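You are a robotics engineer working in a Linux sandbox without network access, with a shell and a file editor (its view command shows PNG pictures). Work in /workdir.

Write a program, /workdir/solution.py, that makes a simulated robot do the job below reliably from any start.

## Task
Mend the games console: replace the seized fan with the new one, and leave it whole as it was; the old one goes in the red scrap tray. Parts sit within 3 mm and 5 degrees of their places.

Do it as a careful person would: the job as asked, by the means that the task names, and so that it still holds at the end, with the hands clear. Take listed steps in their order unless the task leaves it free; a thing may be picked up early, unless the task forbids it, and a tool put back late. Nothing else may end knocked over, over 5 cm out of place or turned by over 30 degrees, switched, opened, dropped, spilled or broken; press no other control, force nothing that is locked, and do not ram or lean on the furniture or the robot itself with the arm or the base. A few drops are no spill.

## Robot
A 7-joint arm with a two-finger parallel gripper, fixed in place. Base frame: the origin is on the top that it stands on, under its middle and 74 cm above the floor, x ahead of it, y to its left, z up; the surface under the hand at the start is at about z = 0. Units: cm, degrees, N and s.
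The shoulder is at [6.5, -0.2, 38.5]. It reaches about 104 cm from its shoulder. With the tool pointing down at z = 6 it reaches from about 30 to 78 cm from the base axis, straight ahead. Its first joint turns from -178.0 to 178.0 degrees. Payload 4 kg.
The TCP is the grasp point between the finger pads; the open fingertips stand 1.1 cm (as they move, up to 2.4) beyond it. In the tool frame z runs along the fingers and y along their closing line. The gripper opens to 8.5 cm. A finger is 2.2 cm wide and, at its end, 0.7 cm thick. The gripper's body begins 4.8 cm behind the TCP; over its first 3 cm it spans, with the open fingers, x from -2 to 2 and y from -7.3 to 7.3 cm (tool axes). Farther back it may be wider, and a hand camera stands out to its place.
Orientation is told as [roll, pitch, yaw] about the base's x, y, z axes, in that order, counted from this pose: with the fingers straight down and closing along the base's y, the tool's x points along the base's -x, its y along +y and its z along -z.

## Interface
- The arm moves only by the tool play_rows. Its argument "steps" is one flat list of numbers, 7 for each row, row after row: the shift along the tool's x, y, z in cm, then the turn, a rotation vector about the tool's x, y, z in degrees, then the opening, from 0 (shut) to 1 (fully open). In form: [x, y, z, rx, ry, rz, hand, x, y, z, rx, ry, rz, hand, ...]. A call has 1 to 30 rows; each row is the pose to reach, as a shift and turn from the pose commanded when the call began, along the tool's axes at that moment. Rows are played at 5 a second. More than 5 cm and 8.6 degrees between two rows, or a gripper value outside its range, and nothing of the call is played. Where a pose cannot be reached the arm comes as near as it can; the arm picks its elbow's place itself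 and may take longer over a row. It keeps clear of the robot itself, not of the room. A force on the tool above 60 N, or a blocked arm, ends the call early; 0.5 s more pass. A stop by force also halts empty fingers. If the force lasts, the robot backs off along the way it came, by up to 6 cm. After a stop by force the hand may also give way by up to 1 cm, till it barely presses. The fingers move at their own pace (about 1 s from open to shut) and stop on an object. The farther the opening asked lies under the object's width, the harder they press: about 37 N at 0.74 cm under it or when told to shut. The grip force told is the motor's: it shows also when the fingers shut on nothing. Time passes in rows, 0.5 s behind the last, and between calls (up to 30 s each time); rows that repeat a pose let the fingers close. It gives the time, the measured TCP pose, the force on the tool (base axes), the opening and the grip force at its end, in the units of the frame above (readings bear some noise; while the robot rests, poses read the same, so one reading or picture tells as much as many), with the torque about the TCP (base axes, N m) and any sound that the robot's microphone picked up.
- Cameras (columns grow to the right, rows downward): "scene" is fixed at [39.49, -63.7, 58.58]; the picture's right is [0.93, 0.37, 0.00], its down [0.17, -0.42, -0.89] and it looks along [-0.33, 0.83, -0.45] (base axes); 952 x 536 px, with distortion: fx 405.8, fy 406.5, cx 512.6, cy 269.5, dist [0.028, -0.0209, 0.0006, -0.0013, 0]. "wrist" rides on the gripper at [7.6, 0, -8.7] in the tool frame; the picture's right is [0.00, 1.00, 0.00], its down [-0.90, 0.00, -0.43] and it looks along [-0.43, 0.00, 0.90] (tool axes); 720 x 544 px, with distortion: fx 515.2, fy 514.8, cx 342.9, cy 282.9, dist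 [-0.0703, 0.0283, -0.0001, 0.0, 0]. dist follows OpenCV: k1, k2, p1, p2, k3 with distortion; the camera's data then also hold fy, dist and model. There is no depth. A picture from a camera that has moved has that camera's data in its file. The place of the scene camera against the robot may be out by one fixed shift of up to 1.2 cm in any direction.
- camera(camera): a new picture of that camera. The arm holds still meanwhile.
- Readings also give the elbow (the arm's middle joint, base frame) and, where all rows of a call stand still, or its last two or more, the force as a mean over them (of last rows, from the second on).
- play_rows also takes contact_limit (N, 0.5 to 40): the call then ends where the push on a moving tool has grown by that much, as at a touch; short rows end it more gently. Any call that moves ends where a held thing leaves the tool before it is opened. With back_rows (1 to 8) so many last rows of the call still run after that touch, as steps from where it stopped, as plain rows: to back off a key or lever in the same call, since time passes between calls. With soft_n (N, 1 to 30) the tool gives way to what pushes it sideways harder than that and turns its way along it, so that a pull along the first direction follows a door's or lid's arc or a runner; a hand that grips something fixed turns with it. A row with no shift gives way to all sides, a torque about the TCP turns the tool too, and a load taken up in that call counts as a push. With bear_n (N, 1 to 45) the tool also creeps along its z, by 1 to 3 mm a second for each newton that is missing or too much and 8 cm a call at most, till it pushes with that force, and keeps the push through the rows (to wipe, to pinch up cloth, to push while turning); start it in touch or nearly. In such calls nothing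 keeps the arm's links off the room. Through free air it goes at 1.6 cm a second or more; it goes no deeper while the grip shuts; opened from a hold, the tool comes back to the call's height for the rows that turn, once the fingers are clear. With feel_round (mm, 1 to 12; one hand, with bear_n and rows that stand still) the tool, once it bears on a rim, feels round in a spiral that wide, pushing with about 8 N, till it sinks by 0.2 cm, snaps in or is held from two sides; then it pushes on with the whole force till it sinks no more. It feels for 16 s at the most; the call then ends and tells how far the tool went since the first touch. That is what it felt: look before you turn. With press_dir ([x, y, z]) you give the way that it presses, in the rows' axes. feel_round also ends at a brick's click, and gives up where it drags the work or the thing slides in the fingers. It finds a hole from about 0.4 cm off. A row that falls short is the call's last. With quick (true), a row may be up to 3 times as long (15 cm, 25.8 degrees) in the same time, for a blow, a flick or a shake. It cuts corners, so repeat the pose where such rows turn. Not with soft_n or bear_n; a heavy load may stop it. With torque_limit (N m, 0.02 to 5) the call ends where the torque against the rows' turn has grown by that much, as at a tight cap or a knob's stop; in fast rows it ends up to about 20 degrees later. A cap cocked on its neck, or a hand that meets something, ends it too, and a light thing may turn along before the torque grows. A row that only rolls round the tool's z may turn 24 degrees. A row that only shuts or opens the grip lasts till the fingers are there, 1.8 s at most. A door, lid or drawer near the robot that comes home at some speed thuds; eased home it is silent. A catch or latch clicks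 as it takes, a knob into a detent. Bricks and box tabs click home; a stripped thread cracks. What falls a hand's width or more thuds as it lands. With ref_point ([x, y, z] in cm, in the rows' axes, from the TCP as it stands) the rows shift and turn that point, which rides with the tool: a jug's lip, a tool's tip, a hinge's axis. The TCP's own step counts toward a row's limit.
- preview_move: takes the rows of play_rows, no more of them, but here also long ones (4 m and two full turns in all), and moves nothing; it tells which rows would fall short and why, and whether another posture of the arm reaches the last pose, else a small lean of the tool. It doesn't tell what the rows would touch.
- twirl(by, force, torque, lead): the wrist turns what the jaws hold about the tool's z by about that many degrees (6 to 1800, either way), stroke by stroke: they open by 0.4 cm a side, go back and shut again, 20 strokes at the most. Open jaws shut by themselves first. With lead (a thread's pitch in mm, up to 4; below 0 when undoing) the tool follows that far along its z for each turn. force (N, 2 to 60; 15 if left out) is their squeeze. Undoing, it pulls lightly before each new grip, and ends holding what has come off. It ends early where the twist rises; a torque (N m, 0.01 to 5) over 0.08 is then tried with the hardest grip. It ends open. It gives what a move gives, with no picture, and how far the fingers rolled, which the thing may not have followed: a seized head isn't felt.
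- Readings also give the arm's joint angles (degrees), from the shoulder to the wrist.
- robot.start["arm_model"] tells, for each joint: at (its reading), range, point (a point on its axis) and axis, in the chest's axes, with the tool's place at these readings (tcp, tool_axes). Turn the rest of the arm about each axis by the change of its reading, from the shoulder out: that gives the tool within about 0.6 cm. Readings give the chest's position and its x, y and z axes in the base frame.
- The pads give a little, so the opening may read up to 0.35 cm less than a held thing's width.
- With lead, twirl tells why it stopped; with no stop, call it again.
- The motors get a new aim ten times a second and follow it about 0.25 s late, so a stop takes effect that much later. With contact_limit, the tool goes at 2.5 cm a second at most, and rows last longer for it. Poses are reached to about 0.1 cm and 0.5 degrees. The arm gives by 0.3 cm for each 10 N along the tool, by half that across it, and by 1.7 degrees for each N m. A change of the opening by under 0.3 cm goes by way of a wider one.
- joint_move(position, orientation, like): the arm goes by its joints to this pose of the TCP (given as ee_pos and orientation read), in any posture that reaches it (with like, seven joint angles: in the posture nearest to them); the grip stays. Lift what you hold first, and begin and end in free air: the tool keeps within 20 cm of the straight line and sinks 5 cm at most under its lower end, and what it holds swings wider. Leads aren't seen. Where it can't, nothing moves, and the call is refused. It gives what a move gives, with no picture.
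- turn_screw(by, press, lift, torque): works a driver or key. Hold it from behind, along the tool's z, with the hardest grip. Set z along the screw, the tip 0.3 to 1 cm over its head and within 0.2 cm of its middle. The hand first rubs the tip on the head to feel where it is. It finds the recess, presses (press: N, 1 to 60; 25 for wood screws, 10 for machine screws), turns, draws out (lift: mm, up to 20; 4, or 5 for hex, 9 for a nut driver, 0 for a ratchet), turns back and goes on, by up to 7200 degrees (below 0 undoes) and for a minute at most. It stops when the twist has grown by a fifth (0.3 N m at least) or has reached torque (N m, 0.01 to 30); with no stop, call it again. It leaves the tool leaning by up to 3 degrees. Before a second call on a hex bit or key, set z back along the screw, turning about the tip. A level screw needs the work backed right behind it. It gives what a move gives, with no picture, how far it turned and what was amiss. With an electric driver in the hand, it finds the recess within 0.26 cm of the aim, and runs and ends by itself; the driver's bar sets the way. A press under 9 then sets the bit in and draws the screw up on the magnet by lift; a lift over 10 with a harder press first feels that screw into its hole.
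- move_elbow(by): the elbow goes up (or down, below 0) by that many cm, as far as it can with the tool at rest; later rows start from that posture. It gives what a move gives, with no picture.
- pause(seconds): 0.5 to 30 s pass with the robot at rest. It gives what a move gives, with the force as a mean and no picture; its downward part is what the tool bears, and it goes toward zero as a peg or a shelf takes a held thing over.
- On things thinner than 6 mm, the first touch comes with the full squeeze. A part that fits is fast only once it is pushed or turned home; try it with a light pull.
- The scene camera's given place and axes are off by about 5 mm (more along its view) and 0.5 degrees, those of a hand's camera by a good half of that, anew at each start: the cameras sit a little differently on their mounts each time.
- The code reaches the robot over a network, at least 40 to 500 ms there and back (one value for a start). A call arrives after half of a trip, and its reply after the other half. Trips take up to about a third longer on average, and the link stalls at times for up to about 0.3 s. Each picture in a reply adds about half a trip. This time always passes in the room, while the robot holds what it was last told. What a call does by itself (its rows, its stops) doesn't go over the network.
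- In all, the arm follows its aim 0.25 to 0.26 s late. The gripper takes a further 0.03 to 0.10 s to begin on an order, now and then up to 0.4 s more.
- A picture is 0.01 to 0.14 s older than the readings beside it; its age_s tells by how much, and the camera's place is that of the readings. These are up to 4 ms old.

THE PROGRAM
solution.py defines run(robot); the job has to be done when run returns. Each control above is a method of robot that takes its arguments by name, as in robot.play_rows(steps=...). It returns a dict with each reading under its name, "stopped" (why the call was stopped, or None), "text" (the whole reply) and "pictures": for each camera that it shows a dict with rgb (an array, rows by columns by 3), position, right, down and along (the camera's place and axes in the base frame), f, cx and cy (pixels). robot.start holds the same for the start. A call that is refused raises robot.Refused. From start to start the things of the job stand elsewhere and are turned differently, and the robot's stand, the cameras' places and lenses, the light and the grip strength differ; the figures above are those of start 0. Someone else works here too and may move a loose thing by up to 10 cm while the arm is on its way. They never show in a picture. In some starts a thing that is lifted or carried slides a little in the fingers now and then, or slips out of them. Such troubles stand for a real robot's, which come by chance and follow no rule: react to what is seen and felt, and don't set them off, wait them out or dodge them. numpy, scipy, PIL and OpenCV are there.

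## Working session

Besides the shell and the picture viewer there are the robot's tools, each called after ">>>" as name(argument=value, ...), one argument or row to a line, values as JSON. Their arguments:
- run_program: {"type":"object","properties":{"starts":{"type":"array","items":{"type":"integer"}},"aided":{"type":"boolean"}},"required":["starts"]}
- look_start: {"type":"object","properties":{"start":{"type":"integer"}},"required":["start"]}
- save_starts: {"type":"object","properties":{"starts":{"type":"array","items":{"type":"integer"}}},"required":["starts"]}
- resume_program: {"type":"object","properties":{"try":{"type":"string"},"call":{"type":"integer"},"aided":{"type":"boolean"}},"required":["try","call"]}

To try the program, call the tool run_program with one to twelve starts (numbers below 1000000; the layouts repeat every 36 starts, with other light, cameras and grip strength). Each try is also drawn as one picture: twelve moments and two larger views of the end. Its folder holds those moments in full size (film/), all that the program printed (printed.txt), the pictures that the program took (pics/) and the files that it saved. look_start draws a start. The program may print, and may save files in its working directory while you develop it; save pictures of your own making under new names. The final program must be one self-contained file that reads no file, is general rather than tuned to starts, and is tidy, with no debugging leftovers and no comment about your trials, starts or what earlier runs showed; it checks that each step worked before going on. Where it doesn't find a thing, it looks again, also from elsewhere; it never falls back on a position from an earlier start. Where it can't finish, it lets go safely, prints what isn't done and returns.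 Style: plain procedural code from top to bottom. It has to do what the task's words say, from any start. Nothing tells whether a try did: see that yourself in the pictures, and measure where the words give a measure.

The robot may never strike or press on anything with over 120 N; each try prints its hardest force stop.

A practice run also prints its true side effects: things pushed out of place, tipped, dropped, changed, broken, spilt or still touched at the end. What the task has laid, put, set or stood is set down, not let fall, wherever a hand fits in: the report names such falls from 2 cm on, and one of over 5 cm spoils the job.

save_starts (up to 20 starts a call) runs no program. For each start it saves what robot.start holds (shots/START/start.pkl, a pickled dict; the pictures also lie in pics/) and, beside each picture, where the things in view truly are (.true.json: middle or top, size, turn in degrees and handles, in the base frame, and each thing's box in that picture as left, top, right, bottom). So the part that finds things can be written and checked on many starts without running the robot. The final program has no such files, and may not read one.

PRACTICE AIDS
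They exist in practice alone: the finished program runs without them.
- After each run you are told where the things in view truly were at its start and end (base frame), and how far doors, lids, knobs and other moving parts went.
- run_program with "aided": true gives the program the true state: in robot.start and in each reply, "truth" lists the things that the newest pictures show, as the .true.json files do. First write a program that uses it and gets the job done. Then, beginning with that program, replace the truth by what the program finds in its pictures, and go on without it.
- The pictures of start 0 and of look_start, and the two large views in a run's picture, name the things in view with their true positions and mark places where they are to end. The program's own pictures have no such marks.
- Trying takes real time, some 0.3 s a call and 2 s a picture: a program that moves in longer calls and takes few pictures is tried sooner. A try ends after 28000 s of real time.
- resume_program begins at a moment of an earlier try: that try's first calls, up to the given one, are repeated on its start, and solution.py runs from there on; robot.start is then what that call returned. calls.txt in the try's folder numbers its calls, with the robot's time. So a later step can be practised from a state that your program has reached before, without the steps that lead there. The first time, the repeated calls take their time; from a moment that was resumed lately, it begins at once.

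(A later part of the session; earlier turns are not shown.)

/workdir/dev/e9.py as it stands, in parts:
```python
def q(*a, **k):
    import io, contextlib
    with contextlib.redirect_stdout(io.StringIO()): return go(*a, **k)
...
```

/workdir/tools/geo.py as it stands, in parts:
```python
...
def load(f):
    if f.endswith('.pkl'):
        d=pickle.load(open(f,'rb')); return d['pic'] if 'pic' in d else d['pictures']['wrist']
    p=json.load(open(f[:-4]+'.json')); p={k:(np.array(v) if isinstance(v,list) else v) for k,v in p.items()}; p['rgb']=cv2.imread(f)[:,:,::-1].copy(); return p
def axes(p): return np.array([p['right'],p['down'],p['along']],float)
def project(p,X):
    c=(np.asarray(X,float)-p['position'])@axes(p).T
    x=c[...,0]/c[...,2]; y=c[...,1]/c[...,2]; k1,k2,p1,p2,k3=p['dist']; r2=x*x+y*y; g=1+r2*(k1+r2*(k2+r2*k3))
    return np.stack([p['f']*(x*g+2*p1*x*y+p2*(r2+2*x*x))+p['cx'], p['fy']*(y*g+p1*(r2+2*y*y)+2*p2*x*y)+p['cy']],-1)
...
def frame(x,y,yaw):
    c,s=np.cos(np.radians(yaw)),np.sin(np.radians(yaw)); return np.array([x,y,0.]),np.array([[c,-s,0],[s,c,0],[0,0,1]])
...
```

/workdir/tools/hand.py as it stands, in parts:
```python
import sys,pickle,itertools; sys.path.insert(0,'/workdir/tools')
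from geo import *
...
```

View /workdir/view/m.png

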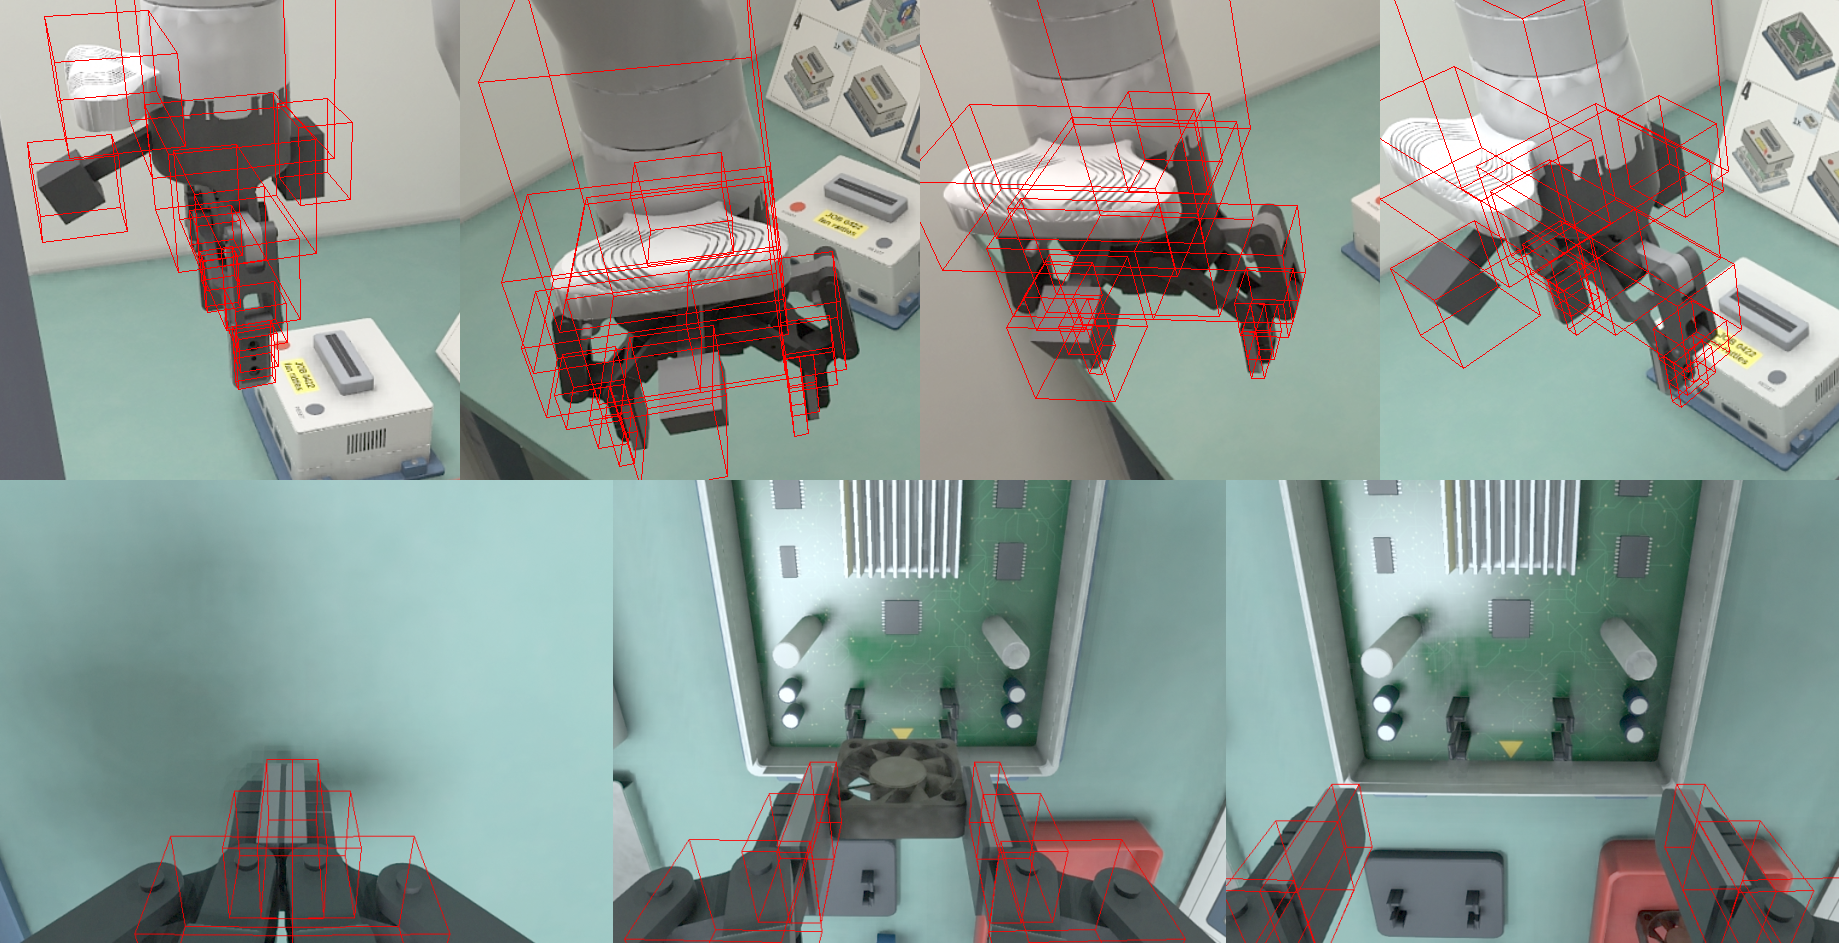

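```bash
cd /workdir; cat > tools/calib.py <<'E'
import sys,pickle,itertools,glob; sys.path.insert(0,'/workdir/tools')
import geo
import numpy as np, cv2
from scipy.spatial.transform import Rotation as Rot
from scipy.optimize import least_squares
np.set_printoptions(precision=3,suppress=True,linewidth=160)
def pose(R=np.eye(3),p=(0,0,0)):
    T=np.eye(4); T[:3,:3]=R; T[:3,3]=p; return T
def nudge(d): return pose(Rot.from_rotvec(d[3:],degrees=True).as_matrix(),d[:3])
def ap(T,X): return X@T[:3,:3].T+T[:3,3]
def mk(f):
    p=geo.load(f); A=geo.axes(p).T; U,_,V=np.linalg.svd(A)
    return dict(p=p,cam=pose(U@V,p['position']),img=p['rgb'].astype(np.float32),name=f)
def proj(v,X,fix):
    p=v['p']; c=ap(np.linalg.inv(v['cam']@fix),X); x=c[:,0]/c[:,2]; y=c[:,1]/c[:,2]; k1,k2,p1,p2,k3=p['dist']; r2=x*x+y*y; g=1+r2*(k1+r2*(k2+r2*k3))
    return np.stack([p['f']*(x*g+2*p1*x*y+p2*(r2+2*x*x))+p['cx'], p['fy']*(y*g+p1*(r2+2*y*y)+2*p2*x*y)+p['cy']],-1)
def rect(u,v,hu,hv,z,m=0.15,n=10):
    t=np.linspace(-1,1,n); P=[];N=[]
    for s in (-1,1):
        P+=[(u+a*(hu-m),v+s*hv,z) for a in t]+[(u+s*hu,v+a*(hv-m),z) for a in t]; N+=[(0,s,0)]*n+[(s,0,0)]*n
    return np.array(P),np.array(N,float)
def disc(u,v,r,z,n=20):
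    a=np.arange(n)*2*np.pi/n; N=np.c_[np.cos(a),np.sin(a),0*a]; return np.array([u,v,z])+r*N,N
def grid(u,v,r,z,pitch,nu):
    o=[disc(u+i*pitch,v+j*pitch,r,z,6) for i in range(nu) for j in range(-3,4)]
    return np.vstack([a for a,b in o]),np.vstack([b for a,b in o])
DARK=(-.33,-.34,-.33); LIGHT=(.33,.34,.33); YEL=(.5,.5,-1); RED=(0,-.5,-.5)
F={'label':('lid',lambda q:rect(*q,7.7),[0,-4.1,2.95,1.2],YEL),
   'power':('lid',lambda q:disc(*q),[-5.9,-4.2,.87,7.75],RED),
   'reset':('lid',lambda q:disc(*q),[5.9,-4.2,.87,7.75],DARK),
   'slot':('lid',lambda q:rect(*q),[0,.5,4.05,.58,9.3],DARK),
   'top':('lid',lambda q:rect(0,0,*q,0.8),[8.65,6.65,7.7],LIGHT),
   'slabel':('sh',lambda q:rect(*q),[-.3,-3,1.87,1,5.6],YEL),
   'holesA':('sh',lambda q:grid(*q,3),[-4.7,0,.17,5.6,.8],DARK),
   'holesB':('sh',lambda q:grid(*q,6),[2.05,0,.17,5.6,.8],DARK),
   'sedge':('sh',lambda q:rect(*q,0.6),[0.1,0,7.2,4.8,5.6],LIGHT),
   'cap1':('in',lambda q:disc(*q),[5.65,-4.5,.3,2.5],LIGHT),
   'cap2':('in',lambda q:disc(*q),[6.85,-4.5,.3,2.5],LIGHT),
   'cap3':('in',lambda q:disc(*q),[5.65,4.5,.3,2.5],LIGHT),
   'cap4':('in',lambda q:disc(*q),[6.85,4.5,.3,2.5],LIGHT),
   'post1':('in',lambda q:disc(*q),[2.7,-3.8,.5,5.45],LIGHT),
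   'post2':('in',lambda q:disc(*q),[-6.1,3.8,.5,5.45],LIGHT),
   }
R='/workdir/runs/'
V={'lid':[R+f'004_start1/a{i}.pkl' for i in (4,5,6,8)]+[R+f'006_start1/c{i}.pkl' for i in range(6)],
   'sh':[R+f'007_start1/c{i}.pkl' for i in range(6)],
   'in':[R+f'008_start1/e{i}.pkl' for i in (0,1,2,3,4,5,7)]+[R+f'009_start1/h{i}.pkl' for i in range(5)]}
V={k:[mk(f) for f in v] for k,v in V.items()}
T0=pose(Rot.from_euler('z',-90,degrees=True).as_matrix(),(27.3,68,0))
def edges(v,X,N,w,fix,reach):
    a=proj(v,X,fix); n=proj(v,X+0.02*N,fix)-a
    t=proj(v,X+0.02*np.cross(N,[0,0,1]),fix)-a; t/=np.linalg.norm(t,axis=1,keepdims=True); n=n-(n*t).sum(1,keepdims=True)*t; n/=np.linalg.norm(n,axis=1,keepdims=True)
    s=np.arange(-reach-1,reach+1.01,.5); q=(a[:,None]+s[None,:,None]*n[:,None]).astype(np.float32)
    pr=cv2.remap(v['img'],q[...,0],q[...,1],cv2.INTER_CUBIC,borderMode=cv2.BORDER_REPLICATE)@np.array(w)
    g=pr[:,:-4]-pr[:,4:]; k=np.clip(g.argmax(1),1,g.shape[1]-2); i=np.arange(len(a))
    d=(g[i,k-1]-g[i,k+1])/np.minimum(2*(g[i,k-1]-2*g[i,k]+g[i,k+1]),-1e-6)
    off=s[k+2]+.5*np.clip(d,-1,1); ok=(g[i,k]>15)&(a[:,0]>5)&(a[:,0]<714)&(a[:,1]>5)&(a[:,1]<538)
    return a+off[:,None]*n,n,ok
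def solve(keys,x,free,reaches):
    for reach in reaches:
        def unpack(y):
            z=x.copy(); z[free]=y; return z
        obs=[]
        for k in keys:
            X,N=F[k][1](x[IDX[k]]); T=T0@nudge(np.r_[x[6:8],0,0,0,x[8]])
            for v in V[F[k][0]]:
                obs.append((k,v)+edges(v,ap(T,X),N@T[:3,:3].T,F[k][3],nudge(x[:6]),min(reach,4) if 'holes' in k else reach))
        def res(y,parts=False):
            z=unpack(y); fix=nudge(z[:6]); T=T0@nudge(np.r_[z[6:8],0,0,0,z[8]]); M={k:ap(T,F[k][1](z[IDX[k]])[0]) for k in keys}
            r=[((proj(v,M[k],fix)-e)*n).sum(1)[ok] for k,v,e,n,ok in obs]
            return r if parts else np.concatenate(r)
        s=least_squares(res,x[free],loss='cauchy',f_scale=max(.3,reach/6)); x=unpack(s.x)
    r=res(s.x,True)
    for k in keys:
        rr=np.concatenate([a for a,o in zip(r,obs) if o[0]==k]); print(k,x[IDX[k]],'n',len(rr),'med %.2f'%np.median(abs(rr)))
    print('fix',x[:6],'pose',x[6:9]); return x
x=[0]*9; IDX={}
for k,f in F.items(): IDX[k]=np.arange(len(x),len(x)+len(f[2])); x+=f[2]
x=np.array(x,float)
lid=[k for k in F if F[k][0]=='lid']
x=solve(lid,x,np.arange(9),(14,8))
x=solve(lid,x,np.r_[np.arange(9),np.concatenate([IDX[k] for k in lid])],(6,3,2))
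ks=['slabel','sedge']; x=solve(ks,x,np.concatenate([IDX[k] for k in ks]),(8,4,2))
ks=[k for k in F if F[k][0]=='in']; x=solve(ks,x,np.concatenate([IDX[k] for k in ks]),(9,7,5,3,2))
ks=['holesA','holesB']; x=solve(ks,x,np.concatenate([IDX[k] for k in ks]),(4,3,2))
x=solve(list(F),x,np.arange(len(x)),(2,2))
pickle.dump(x[:9],open('/workdir/view/fix1.pkl','wb'))
E
time python3 tools/calib.py
```

```text
label [ 0.   -4.1   2.95  1.2 ] n 398 med 1.08
power [-5.9  -4.2   0.87  7.75] n 177 med 0.77
reset [ 5.9  -4.2   0.87  7.75] n 200 med 0.67
slot [0.   0.5  4.05 0.58 9.3 ] n 399 med 0.64
top [8.65 6.65 7.7 ] n 381 med 1.00
fix [ 0.412  0.024  0.022 -0.162 -0.423  0.38 ] pose [ 0.018  0.152 -0.642]
label [-0.003 -4.012  3.007  1.202] n 399 med 0.21
power [-6.018 -4.213  0.902  7.748] n 167 med 0.21
reset [ 6.013 -4.218  0.902  7.758] n 200 med 0.36
slot [-0.003  0.5    4.107  0.601  9.321] n 400 med 0.18
top [8.833 6.823 7.608] n 369 med 0.36
fix [ 0.276 -0.001 -0.308 -0.111 -0.101 -0.174] pose [-0.015  0.081 -0.003]
slabel [-0.386 -2.918  1.9    0.997  5.475] n 240 med 0.15
sedge [ 0.063 -0.005  7.297  4.836  5.452] n 210 med 0.17
fix [ 0.276 -0.001 -0.308 -0.111 -0.101 -0.174] pose [-0.015  0.081 -0.003]
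cap1 [ 5.812 -4.696  0.267  1.312] n 106 med 1.10
cap2 [ 6.835 -4.397  0.205  2.42 ] n 43 med 0.77
cap3 [5.203 4.827 0.319 2.457] n 240 med 0.33
cap4 [6.41  4.828 0.321 2.455] n 240 med 0.33
post1 [ 2.601 -3.825  0.455  5.397] n 240 med 0.41
post2 [-6.257  3.832  0.461  5.366] n 114 med 0.39
fix [ 0.276 -0.001 -0.308 -0.111 -0.101 -0.174] pose [-0.015  0.081 -0.003]
holesA [-4.808 -0.004  0.16   5.469  0.804] n 748 med 0.14
holesB [ 2.023 -0.001  0.157  5.463  0.804] n 1510 med 0.14
fix [ 0.276 -0.001 -0.308 -0.111 -0.101 -0.174] pose [-0.015  0.081 -0.003]
label [-0.009 -3.995  2.992  1.194] n 399 med 0.33
power [-5.985 -4.19   0.897  7.772] n 167 med 0.33
reset [ 5.982 -4.191  0.899  7.76 ] n 200 med 0.36
slot [-0.003  0.496  4.087  0.598  9.326] n 400 med 0.29
top [8.786 6.786 7.623] n 369 med 0.38
slabel [-0.384 -2.898  1.89   0.992  5.512] n 240 med 0.12
holesA [-4.78  -0.001  0.159  5.512  0.799] n 746 med 0.11
holesB [ 2.01  -0.     0.157  5.508  0.799] n 1510 med 0.12
sedge [ 0.064 -0.002  7.253  4.807  5.497] n 208 med 0.14
cap1 [ 5.798 -4.628  0.251  1.379] n 108 med 0.86
cap2 [ 6.921 -4.349  0.277  2.28 ] n 40 med 0.82
cap3 [5.194 4.805 0.318 2.49 ] n 240 med 0.25
cap4 [6.393 4.804 0.319 2.489] n 240 med 0.25
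post1 [ 2.608 -3.798  0.453  5.413] n 240 med 0.39
post2 [-6.209  3.813  0.457  5.396] n 113 med 0.28
fix [ 0.259 -0.007 -0.205 -0.184 -0.062 -0.098] pose [-0.002  0.081 -0.058]
real	2m17.608s
user	2m17.546s
sys	0m11.697s
```

```bash
cd /workdir; python3 - <<'E'
import sys,pickle,json; sys.path.insert(0,'/workdir/tools')
from geo import *
np.set_printoptions(precision=2,suppress=True,linewidth=170)
print([ (s,pickle.load(open(f'shots/{s}/start.pkl','rb'))['joint angles'][2::2]) for s in range(36)])
def col(p,X):
    q=project(p,np.array(X)); 
    if not (4<q[0]<715 and 4<q[1]<360): return None
    return np.median(p['rgb'][int(q[1])-2:int(q[1])+3,int(q[0])-2:int(q[0])+3].reshape(-1,3),0)
for s in range(36):
    d=pickle.load(open(f'shots/{s}/start.pkl','rb')); p=d['pictures']['wrist']
    th={t['name']:t for c in ('scene','wrist') for t in json.load(open(f'shots/{s}/pics/000_{c}.true.json'))['things'] if 'centre' in t}
    L=th['console lid']; o,R=frame(*L['centre'][:2],L['yaw'])
    w=col(p,o+R@[4,-4,7.7]); 
    if w is None: continue
    f=np.array(th['new fan']['centre'])+[0,0,2]
    print(s,'white',w,'table',col(p,o+R@[12,-9,0]),'plate',col(p,o+R@[5,-7.5,.5]),'label',col(p,o+R@[2.7,-3.2,7.7]),'fan',col(p,f),'tray',col(p,o+R@[19,9,.4]))
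E
python3 - <<'E'
import sys; sys.path.insert(0,'/workdir/tools')
from geo import *
ims=[]
for f in ('004_start1/a9','008_start1/d6','008_start1/e2','009_start1/g3','010_start1/i2','009_start1/g4'):
    p=load('/workdir/runs/'+f+'.pkl'); a=cv2.GaussianBlur(p['rgb'].astype(np.float32),(0,0),1)/np.array([.87,1,1.02],np.float32)+4
    l=np.log(a); blue=(l[...,2]-l[...,1]); red=(l[...,0]-l[...,1])
    im=np.dstack([128+blue*160,128+0*red,128+red*250]).clip(0,255).astype(np.uint8); ims.append(cv2.resize(im,None,fx=.75,fy=.75))
cv2.imwrite('/workdir/view/m.png',np.vstack([np.hstack(ims[:3]),np.hstack(ims[3:])]))
E
```

```text
[(0, [-9.7, 6.5, 95.9]), (1, [-8.1, 4.4, 77.1]), (2, [-77.6, 33.7, 136.6]), (3, [-6.9, 2.9, 98.0]), (4, [-21.2, 9.4, 62.9]), (5, [-6.1, 2.2, 110.2]), (6, [-4.3, 1.5, 91.4]), (7, [-7.3, 3.2, 121.8]), (8, [-7.8, 4.3, 83.9]), (9, [-4.6, 1.2, 108.9]), (10, [-36.1, 22.7, 39.5]), (11, [-6.8, 3.2, 102.4]), (12, [-7.0, 3.1, 108.5]), (13, [25.5, -14.8, -137.2]), (14, [-6.6, 3.6, 95.4]), (15, [-30.2, 14.3, 54.3]), (16, [-16.7, 7.5, 65.9]), (17, [-7.7, 4.2, 108.4]), (18, [-60.4, 33.7, 142.3]), (19, [41.1, -19.4, -140.2]), (20, [-5.5, 3.5, 105.0]), (21, [-7.0, 3.8, 112.0]), (22, [-9.5, 4.6, 132.6]), (23, [-7.6, 4.5, 73.0]), (24, [-42.5, 21.5, 138.4]), (25, [-4.3, 1.5, 105.3]), (26, [-12.5, 4.6, 133.8]), (27, [-25.8, 12.4, 140.2]), (28, [-8.5, 3.7, 87.7]), (29, [-26.6, 12.9, 58.0]), (30, [-11.0, 6.6, 130.0]), (31, [-15.4, 8.1, 135.2]), (32, [-6.6, 1.8, 129.1]), (33, [-51.8, 19.9, 154.5]), (34, [-7.6, 3.9, 83.4]), (35, [-33.5, 16.0, 50.6])]
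0 white [176. 175. 167.] table [115. 150. 137.] plate [ 74.  86. 102.] label [197. 182.  70.] fan None tray [169.  46.  41.]
2 white [248. 247. 237.] table [110. 147. 132.] plate [ 62.  81. 102.] label None fan [ 77. 124. 212.] tray None
3 white [177. 172. 159.] table [ 99. 128. 112.] plate [61. 71. 82.] label [203. 186.  82.] fan [ 46.  85. 150.] tray [129.  38.  33.]
5 white [218. 219. 214.] table [106. 142. 131.] plate [ 69.  83. 103.] label [212. 212. 203.] fan [ 66. 109. 190.] tray [158.  49.  45.]
6 white [227. 221. 200.] table [ 89. 118. 100.] plate [56. 72. 84.] label [254. 250. 103.] fan [ 55.  98. 163.] tray None
9 white [192. 191. 189.] table [ 94. 124. 117.] plate [55. 70. 90.] label [230. 215.  88.] fan [ 85. 117. 187.] tray [138.  39.  36.]
11 white [223. 233. 231.] table [114. 158. 147.] plate [ 64.  87. 112.] label [186. 189.  97.] fan [255. 231.  96.] tray [148.  45.  40.]
14 white [164. 167. 171.] table [65. 91. 88.] plate [38. 50. 70.] label [207. 198.  97.] fan [ 47.  91. 174.] tray None
18 white [208. 196. 173.] table [ 50.  92. 156.] plate [197. 187. 166.] label [245. 219. 106.] fan [ 51.  93. 156.] tray [170.  50.  42.]
20 white [182. 182. 171.] table [ 91. 120. 108.] plate [57. 72. 87.] label [213. 205.  83.] fan None tray [114.  31.  27.]
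25 white [180. 181. 177.] table [ 89. 120. 112.] plate [57. 71. 88.] label [220. 207.  90.] fan [ 82. 118. 193.] tray [132.  38.  35.]
28 white [178. 179. 175.] table [41. 44. 47.] plate [44. 60. 77.] label [174. 174. 166.] fan [ 38.  74. 138.] tray None
33 white [163. 163. 153.] table [69. 95. 84.] plate [37. 50. 62.] label [193. 183.  86.] fan [ 37.  70. 124.] tray None
```

View /workdir/view/m.png

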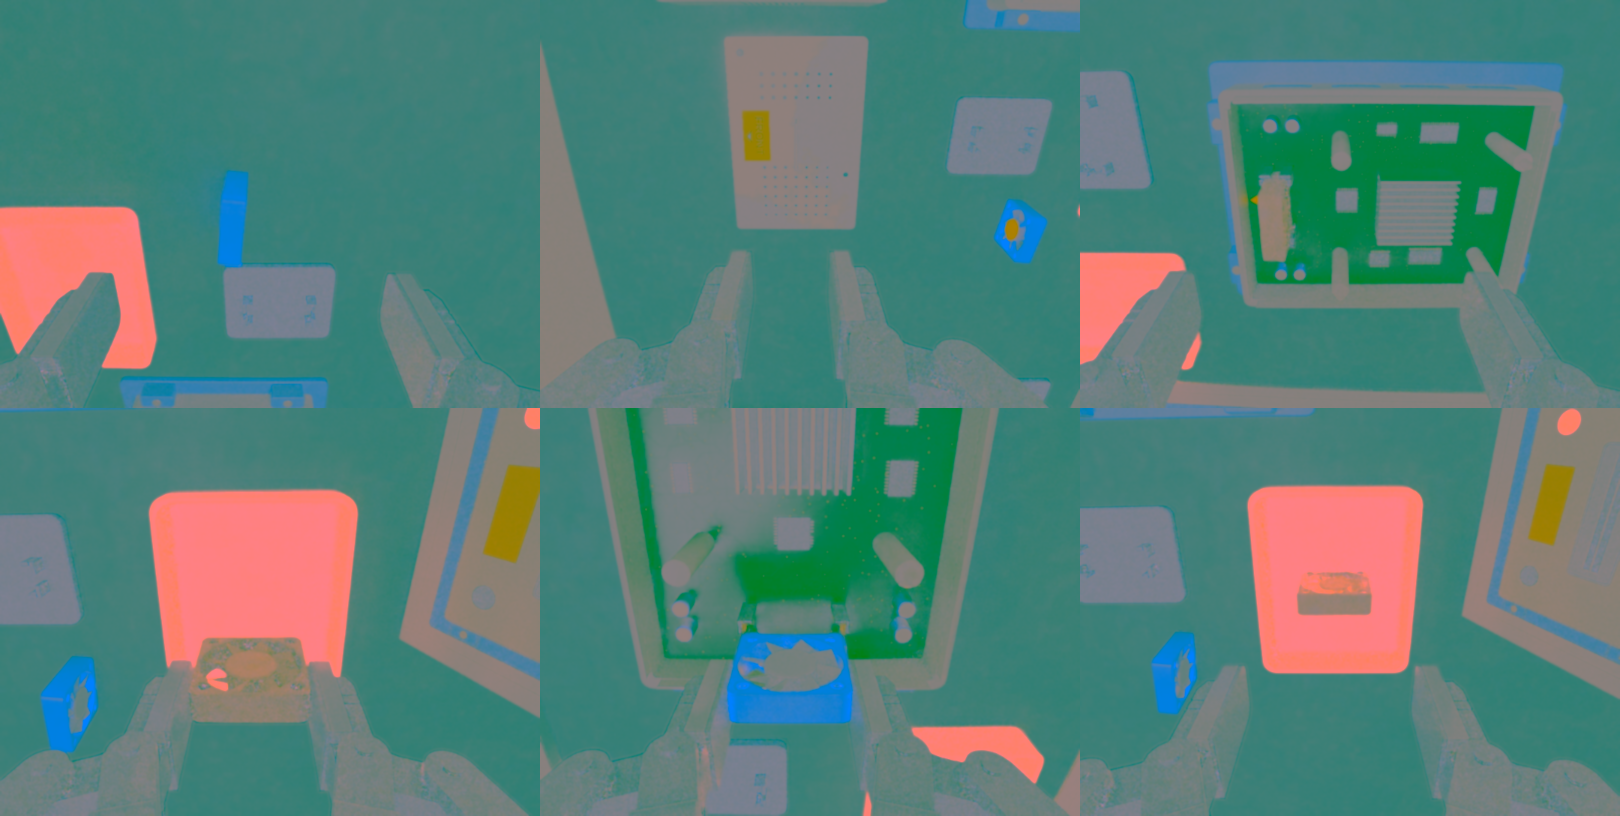

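```bash
cd /workdir; ls; ls dev tools view runs; cat dev/lib.py; cat tools/geo.py
```

```text
dev
pics
runs
shots
solution.py
start0
tools
view
dev:
e1.py
e2.py
e3.py
e4.py
e5.py
e6.py
e7.py
e8.py
e9.py
lib.py

runs:
002_start1
004_start1
005_start1
006_start1
007_start1
008_start1
009_start1
010_start1
011_start1
012_start1
013_start1
014_start1
015_start1
016_start1
017_start1
018_start1

tools:
calib.py
geo.py
hand.py
mont.py
survey.py

view:
fix1.pkl
m.png
m2.png
scene0.png
scene1.png
scene2.png
wrist0.png
wrist1.png
wrist2.png
import numpy as np, cv2, pickle, os, sys, time
from scipy.spatial.transform import Rotation as Rot
R0 = np.diag([-1.0, 1.0, -1.0])
class S: pass
st = S()
def rz(a): return Rot.from_euler('z', a, degrees=True).as_matrix()
def ry(a): return Rot.from_euler('y', a, degrees=True).as_matrix()
def rx(a): return Rot.from_euler('x', a, degrees=True).as_matrix()
def pose_of(r): return np.array(r['ee_pos'], float), Rot.from_euler('xyz', r['orientation'], degrees=True).as_matrix() @ R0
def down(yaw, lean=0.0, side=0.0): return rz(yaw) @ ry(lean) @ rx(side) @ R0
def init(robot):
    st.robot = robot; st.r = robot.start; st.p, st.R = pose_of(robot.start); st.hand = min(1.0, robot.start['gripper_width'] / 8.5); st.n = 0
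def brief(r, tag=''):
    print(tag, 't=%.1f' % r['clock'], r['ee_pos'], r['orientation'], 'F', r['contact_force'], 'T', r['wrist_torque'], 'w', r['gripper_width'], r['grip_force'], 'stop', r['stopped'], 'J', r['joint angles'])
    for l in r['text'].split('\n'):
        if not l.startswith(('clock', 'ee_pos', 'orientation', 'contact_force', 'wrist_torque', 'gripper_width', 'grip_force', 'joint angles', 'elbow', 'chest', 'joints allow')): print('     |', l)
def rows_to(poses):
    out = []
    for p, R, h in poses:
        out += list(st.R.T @ (p - st.p)) + list(Rot.from_matrix(st.R.T @ R).as_rotvec(degrees=True)) + [h]
    return [float(x) for x in out]
def line(p0, Ra, p, R, hand, step, turn):
    rv = Rot.from_matrix(Ra.T @ R).as_rotvec()
    n = max(1, int(np.ceil(max(np.linalg.norm(p - p0) / step, np.degrees(np.linalg.norm(rv)) / turn))))
    return [(p0 + (p - p0) * k / n, Ra @ Rot.from_rotvec(rv * k / n).as_matrix(), hand) for k in range(1, n + 1)]
def play(poses, tag='', **kw):
    for i in range(0, len(poses), 20):
        part = poses[i:i + 20]
        r = st.robot.play_rows(steps=rows_to(part), **kw)
        st.r = r; st.hand = part[-1][2]
        brief(r, tag)
        if r['stopped'] or 'out of reach' in r['text']:
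            st.p, st.R = pose_of(r); return r
        st.p, st.R = part[-1][0], part[-1][1]
    return r
def go(p=None, R=None, hand=None, step=3.0, turn=8.0, tag='go', hold=0, **kw):
    p = st.p if p is None else np.array(p, float); R = st.R if R is None else R; hand = st.hand if hand is None else hand
    poses = line(st.p, st.R, p, R, hand, step, turn)
    return play(poses + [poses[-1]] * hold, tag, **kw)
def grip(h, tag='grip'): return play([(st.p, st.R, h)] * 2, tag)
def snap(name, cam='wrist'):
    r = st.robot.camera(camera=cam)
    pic = r['pictures'][cam]
    pickle.dump({'pic': pic, 'r': {k: v for k, v in r.items() if k != 'pictures'}}, open(name + '.pkl', 'wb'))
    return r
def view(target, dist, R):
    cam = np.array([7.6, 0, -8.7]); along = np.array([-0.43, 0, 0.903])
    return np.array(target, float) - R @ (cam + dist * along)
import pickle, json, numpy as np, cv2
def load(f):
    if f.endswith('.pkl'):
        d=pickle.load(open(f,'rb')); return d['pic'] if 'pic' in d else d['pictures']['wrist']
    p=json.load(open(f[:-4]+'.json')); p={k:(np.array(v) if isinstance(v,list) else v) for k,v in p.items()}; p['rgb']=cv2.imread(f)[:,:,::-1].copy(); return p
def axes(p): return np.array([p['right'],p['down'],p['along']],float)
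def project(p,X):
    c=(np.asarray(X,float)-p['position'])@axes(p).T
    x=c[...,0]/c[...,2]; y=c[...,1]/c[...,2]; k1,k2,p1,p2,k3=p['dist']; r2=x*x+y*y; g=1+r2*(k1+r2*(k2+r2*k3))
    return np.stack([p['f']*(x*g+2*p1*x*y+p2*(r2+2*x*x))+p['cx'], p['fy']*(y*g+p1*(r2+2*y*y)+2*p2*x*y)+p['cy']],-1)
def ray(p,uv):
    K=np.array([[p['f'],0,p['cx']],[0,p['fy'],p['cy']],[0,0,1]])
    q=cv2.undistortPoints(np.array(uv,float).reshape(-1,1,2),K,np.array(p['dist'],float)).reshape(-1,2)
    d=np.c_[q,np.ones(len(q))]@axes(p); return d/np.linalg.norm(d,axis=1,keepdims=True)
def hit(p,uv,z):
    d=ray(p,uv); return p['position']+d*((z-p['position'][2])/d[:,2])[:,None]
def frame(x,y,yaw):
    c,s=np.cos(np.radians(yaw)),np.sin(np.radians(yaw)); return np.array([x,y,0.]),np.array([[c,-s,0],[s,c,0],[0,0,1]])
def ortho(p,fr,z,box,ppc=40,grid=True,gain=1.0):
    u=np.arange(box[0],box[1],1/ppc); v=np.arange(box[3],box[2],-1/ppc); U,V=np.meshgrid(u,v)
    X=np.stack([U,V,U*0+z],-1)@fr[1].T+fr[0]; m=project(p,X).astype(np.float32)
    im=cv2.remap(p['rgb'][:,:,::-1].copy(),m[...,0],m[...,1],cv2.INTER_CUBIC)
    if gain!=1: im=(255*(im/255.)**(1/gain)).astype(np.uint8)
    if grid:
        for a in range(int(np.ceil(box[0])),int(box[1])+1):
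            cv2.putText(im,str(a),(int((a-box[0])*ppc)-4,11),0,0.38,(0,0,255),1)
            for b in range(int(np.ceil(box[2])),int(box[3])+1):
                cv2.drawMarker(im,(int(round((a-box[0])*ppc)),int(round((box[3]-b)*ppc))),(0,0,255),0,3,1)
        for b in range(int(np.ceil(box[2])),int(box[3])+1): cv2.putText(im,str(b),(1,int((box[3]-b)*ppc)+4),0,0.38,(0,0,255),1)
    return im
def tri(obs):
    A=np.zeros((3,3)); b=np.zeros(3)
    for p,uv in obs:
        d=ray(p,uv)[0]; M=np.eye(3)-np.outer(d,d); A+=M; b+=M@p['position']
    X=np.linalg.solve(A,b); return X,[np.round(project(p,X)-uv,1) for p,uv in obs]
```

```bash
cd /workdir; cat tools/mont.py; cat tools/calib.py; cat shots/1/pics/*wrist*.true.json | head -150; ls shots/1 shots/1/pics
```

```text
import sys, pickle, cv2, numpy as np
out, cols, scale = sys.argv[1], int(sys.argv[2]), float(sys.argv[3])
ims=[]
for f in sys.argv[4:]:
    crop=None
    if '@' in f: f,c=f.split('@'); crop=list(map(int,c.split(',')))
    im = pickle.load(open(f,'rb'))['pic']['rgb'][:,:,::-1] if f.endswith('.pkl') else cv2.imread(f)
    if crop: im=im[crop[1]:crop[3],crop[0]:crop[2]]
    im=cv2.resize(im,None,fx=scale,fy=scale,interpolation=cv2.INTER_CUBIC if scale>1 else cv2.INTER_AREA).copy()
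    cv2.putText(im,f.split('/')[-1][:-4],(3,14),0,0.5,(0,0,255),1)
    ims.append(im)
h=max(i.shape[0] for i in ims); w=max(i.shape[1] for i in ims)
ims=[cv2.copyMakeBorder(i,0,h-i.shape[0],0,w-i.shape[1],0) for i in ims]
while len(ims)%cols: ims.append(np.zeros_like(ims[0]))
cv2.imwrite(out,np.vstack([np.hstack(ims[i:i+cols]) for i in range(0,len(ims),cols)]))
import sys,pickle,itertools,glob; sys.path.insert(0,'/workdir/tools')
import geo
import numpy as np, cv2
from scipy.spatial.transform import Rotation as Rot
from scipy.optimize import least_squares
np.set_printoptions(precision=3,suppress=True,linewidth=160)
def pose(R=np.eye(3),p=(0,0,0)):
    T=np.eye(4); T[:3,:3]=R; T[:3,3]=p; return T
def nudge(d): return pose(Rot.from_rotvec(d[3:],degrees=True).as_matrix(),d[:3])
def ap(T,X): return X@T[:3,:3].T+T[:3,3]
def mk(f):
    p=geo.load(f); A=geo.axes(p).T; U,_,V=np.linalg.svd(A)
    return dict(p=p,cam=pose(U@V,p['position']),img=p['rgb'].astype(np.float32),name=f)
def proj(v,X,fix):
    p=v['p']; c=ap(np.linalg.inv(v['cam']@fix),X); x=c[:,0]/c[:,2]; y=c[:,1]/c[:,2]; k1,k2,p1,p2,k3=p['dist']; r2=x*x+y*y; g=1+r2*(k1+r2*(k2+r2*k3))
    return np.stack([p['f']*(x*g+2*p1*x*y+p2*(r2+2*x*x))+p['cx'], p['fy']*(y*g+p1*(r2+2*y*y)+2*p2*x*y)+p['cy']],-1)
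def rect(u,v,hu,hv,z,m=0.15,n=10):
    t=np.linspace(-1,1,n); P=[];N=[]
    for s in (-1,1):
        P+=[(u+a*(hu-m),v+s*hv,z) for a in t]+[(u+s*hu,v+a*(hv-m),z) for a in t]; N+=[(0,s,0)]*n+[(s,0,0)]*n
    return np.array(P),np.array(N,float)
def disc(u,v,r,z,n=20):
    a=np.arange(n)*2*np.pi/n; N=np.c_[np.cos(a),np.sin(a),0*a]; return np.array([u,v,z])+r*N,N
def grid(u,v,r,z,pitch,nu):
    o=[disc(u+i*pitch,v+j*pitch,r,z,6) for i in range(nu) for j in range(-3,4)]
    return np.vstack([a for a,b in o]),np.vstack([b for a,b in o])
DARK=(-.33,-.34,-.33); LIGHT=(.33,.34,.33); YEL=(.5,.5,-1); RED=(0,-.5,-.5)
F={'label':('lid',lambda q:rect(*q,7.7),[0,-4.1,2.95,1.2],YEL),
   'power':('lid',lambda q:disc(*q),[-5.9,-4.2,.87,7.75],RED),
   'reset':('lid',lambda q:disc(*q),[5.9,-4.2,.87,7.75],DARK),
   'slot':('lid',lambda q:rect(*q),[0,.5,4.05,.58,9.3],DARK),
   'top':('lid',lambda q:rect(0,0,*q,0.8),[8.65,6.65,7.7],LIGHT),
   'slabel':('sh',lambda q:rect(*q),[-.3,-3,1.87,1,5.6],YEL),
   'holesA':('sh',lambda q:grid(*q,3),[-4.7,0,.17,5.6,.8],DARK),
   'holesB':('sh',lambda q:grid(*q,6),[2.05,0,.17,5.6,.8],DARK),
   'sedge':('sh',lambda q:rect(*q,0.6),[0.1,0,7.2,4.8,5.6],LIGHT),
   'cap1':('in',lambda q:disc(*q),[5.65,-4.5,.3,2.5],LIGHT),
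   'cap2':('in',lambda q:disc(*q),[6.85,-4.5,.3,2.5],LIGHT),
   'cap3':('in',lambda q:disc(*q),[5.65,4.5,.3,2.5],LIGHT),
   'cap4':('in',lambda q:disc(*q),[6.85,4.5,.3,2.5],LIGHT),
   'post1':('in',lambda q:disc(*q),[2.7,-3.8,.5,5.45],LIGHT),
   'post2':('in',lambda q:disc(*q),[-6.1,3.8,.5,5.45],LIGHT),
   }
R='/workdir/runs/'
V={'lid':[R+f'004_start1/a{i}.pkl' for i in (4,5,6,8)]+[R+f'006_start1/c{i}.pkl' for i in range(6)],
   'sh':[R+f'007_start1/c{i}.pkl' for i in range(6)],
   'in':[R+f'008_start1/e{i}.pkl' for i in (0,1,2,3,4,5,7)]+[R+f'009_start1/h{i}.pkl' for i in range(5)]}
V={k:[mk(f) for f in v] for k,v in V.items()}
T0=pose(Rot.from_euler('z',-90,degrees=True).as_matrix(),(27.3,68,0))
def edges(v,X,N,w,fix,reach):
    a=proj(v,X,fix); n=proj(v,X+0.02*N,fix)-a
    t=proj(v,X+0.02*np.cross(N,[0,0,1]),fix)-a; t/=np.linalg.norm(t,axis=1,keepdims=True); n=n-(n*t).sum(1,keepdims=True)*t; n/=np.linalg.norm(n,axis=1,keepdims=True)
    s=np.arange(-reach-1,reach+1.01,.5); q=(a[:,None]+s[None,:,None]*n[:,None]).astype(np.float32)
    pr=cv2.remap(v['img'],q[...,0],q[...,1],cv2.INTER_CUBIC,borderMode=cv2.BORDER_REPLICATE)@np.array(w)
    g=pr[:,:-4]-pr[:,4:]; k=np.clip(g.argmax(1),1,g.shape[1]-2); i=np.arange(len(a))
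    d=(g[i,k-1]-g[i,k+1])/np.minimum(2*(g[i,k-1]-2*g[i,k]+g[i,k+1]),-1e-6)
    off=s[k+2]+.5*np.clip(d,-1,1); ok=(g[i,k]>15)&(a[:,0]>5)&(a[:,0]<714)&(a[:,1]>5)&(a[:,1]<538)
    return a+off[:,None]*n,n,ok
def solve(keys,x,free,reaches):
    for reach in reaches:
        def unpack(y):
            z=x.copy(); z[free]=y; return z
        obs=[]
        for k in keys:
            X,N=F[k][1](x[IDX[k]]); T=T0@nudge(np.r_[x[6:8],0,0,0,x[8]])
            for v in V[F[k][0]]:
                obs.append((k,v)+edges(v,ap(T,X),N@T[:3,:3].T,F[k][3],nudge(x[:6]),min(reach,4) if 'holes' in k else reach))
        def res(y,parts=False):
            z=unpack(y); fix=nudge(z[:6]); T=T0@nudge(np.r_[z[6:8],0,0,0,z[8]]); M={k:ap(T,F[k][1](z[IDX[k]])[0]) for k in keys}
            r=[((proj(v,M[k],fix)-e)*n).sum(1)[ok] for k,v,e,n,ok in obs]
            return r if parts else np.concatenate(r)
        s=least_squares(res,x[free],loss='cauchy',f_scale=max(.3,reach/6)); x=unpack(s.x)
    r=res(s.x,True)
    for k in keys:
        rr=np.concatenate([a for a,o in zip(r,obs) if o[0]==k]); print(k,x[IDX[k]],'n',len(rr),'med %.2f'%np.median(abs(rr)))
    print('fix',x[:6],'pose',x[6:9]); return x
x=[0]*9; IDX={}
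for k,f in F.items(): IDX[k]=np.arange(len(x),len(x)+len(f[2])); x+=f[2]
x=np.array(x,float)
lid=[k for k in F if F[k][0]=='lid']
x=solve(lid,x,np.arange(9),(14,8))
x=solve(lid,x,np.r_[np.arange(9),np.concatenate([IDX[k] for k in lid])],(6,3,2))
ks=['slabel','sedge']; x=solve(ks,x,np.concatenate([IDX[k] for k in ks]),(8,4,2))
ks=[k for k in F if F[k][0]=='in']; x=solve(ks,x,np.concatenate([IDX[k] for k in ks]),(9,7,5,3,2))
ks=['holesA','holesB']; x=solve(ks,x,np.concatenate([IDX[k] for k in ks]),(4,3,2))
x=solve(list(F),x,np.arange(len(x)),(2,2))
pickle.dump(x[:9],open('/workdir/view/fix1.pkl','wb'))
{"time_s": 0.0, "things": [{"name": "new fan", "centre": [26.0, 43.3, 2.0], "size": [1.2, 4.0, 4.0], "yaw": 174.0, "tilt": 0, "foot_top_z": [0.0, 4.0], "box": [297, 438, 344, 481]}, {"name": "console lid", "centre": [27.3, 68.0, 6.3], "size": [17.6, 13.6, 6.1], "yaw": -90.0, "tilt": 0, "foot_top_z": [3.2, 9.3], "box": [485, 418, 724, 570]}, {"name": "red scrap tray", "top": [36.3, 49.0, 0.4], "size": [10.0, 8.0], "yaw": -90.0}, {"name": "fan holder", "centre": [23.3, 50.5, 0.9], "size": [6.0, 7.2, 1.8], "yaw": -90.0, "tilt": 0, "foot_top_z": [0.0, 1.8], "box": [366, 391, 436, 456]}]}shots/1:
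pics
start.pkl

shots/1/pics:
000_scene.json
000_scene.png
000_scene.true.json
000_wrist.json
000_wrist.png
000_wrist.true.json
```

```bash
cd /workdir; python tools/mont.py view/m.png 3 0.72 runs/004_start1/a4.pkl runs/004_start1/a9.pkl runs/007_start1/b2.pkl runs/007_start1/c1.pkl runs/008_start1/d2.pkl runs/008_start1/e1.pkl runs/009_start1/g1.pkl runs/009_start1/h1.pkl runs/010_start1/i2.pkl; ls runs/004_start1 runs/007_start1 runs/008_start1 runs/009_start1 runs/010_start1
```

```text
runs/004_start1:
a0.pkl
a1.pkl
a2.pkl
a3.pkl
a4.pkl
a5.pkl
a6.pkl
a7.pkl
a8.pkl
a9.pkl
calls.txt
film
film.png
pics
printed.txt
solution.py

runs/007_start1:
b1.pkl
b2.pkl
b3.pkl
b3s.pkl
b4.pkl
c0.pkl
c1.pkl
c2.pkl
c3.pkl
c4.pkl
c5.pkl
calls.txt
film
film.png
pics
printed.txt
solution.py

runs/008_start1:
calls.txt
d0.pkl
d1.pkl
d2.pkl
d3.pkl
d4.pkl
d5.pkl
d6.pkl
e0.pkl
e1.pkl
e2.pkl
e3.pkl
e4.pkl
e5.pkl
e6.pkl
e7.pkl
film
film.png
pics
printed.txt
solution.py

runs/009_start1:
calls.txt
film
film.png
g0.pkl
g1.pkl
g2.pkl
g3.pkl
g4.pkl
h0.pkl
h1.pkl
h2.pkl
h3.pkl
h4.pkl
n0.pkl
n1.pkl
n2.pkl
pics
printed.txt
solution.py

runs/010_start1:
calls.txt
film
film.png
i0.pkl
i1.pkl
i2.pkl
i3.pkl
i4.pkl
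j0.pkl
j1.pkl
j2.pkl
j3.pkl
k0.pkl
k0s.pkl
k1.pkl
pics
printed.txt
solution.py
```

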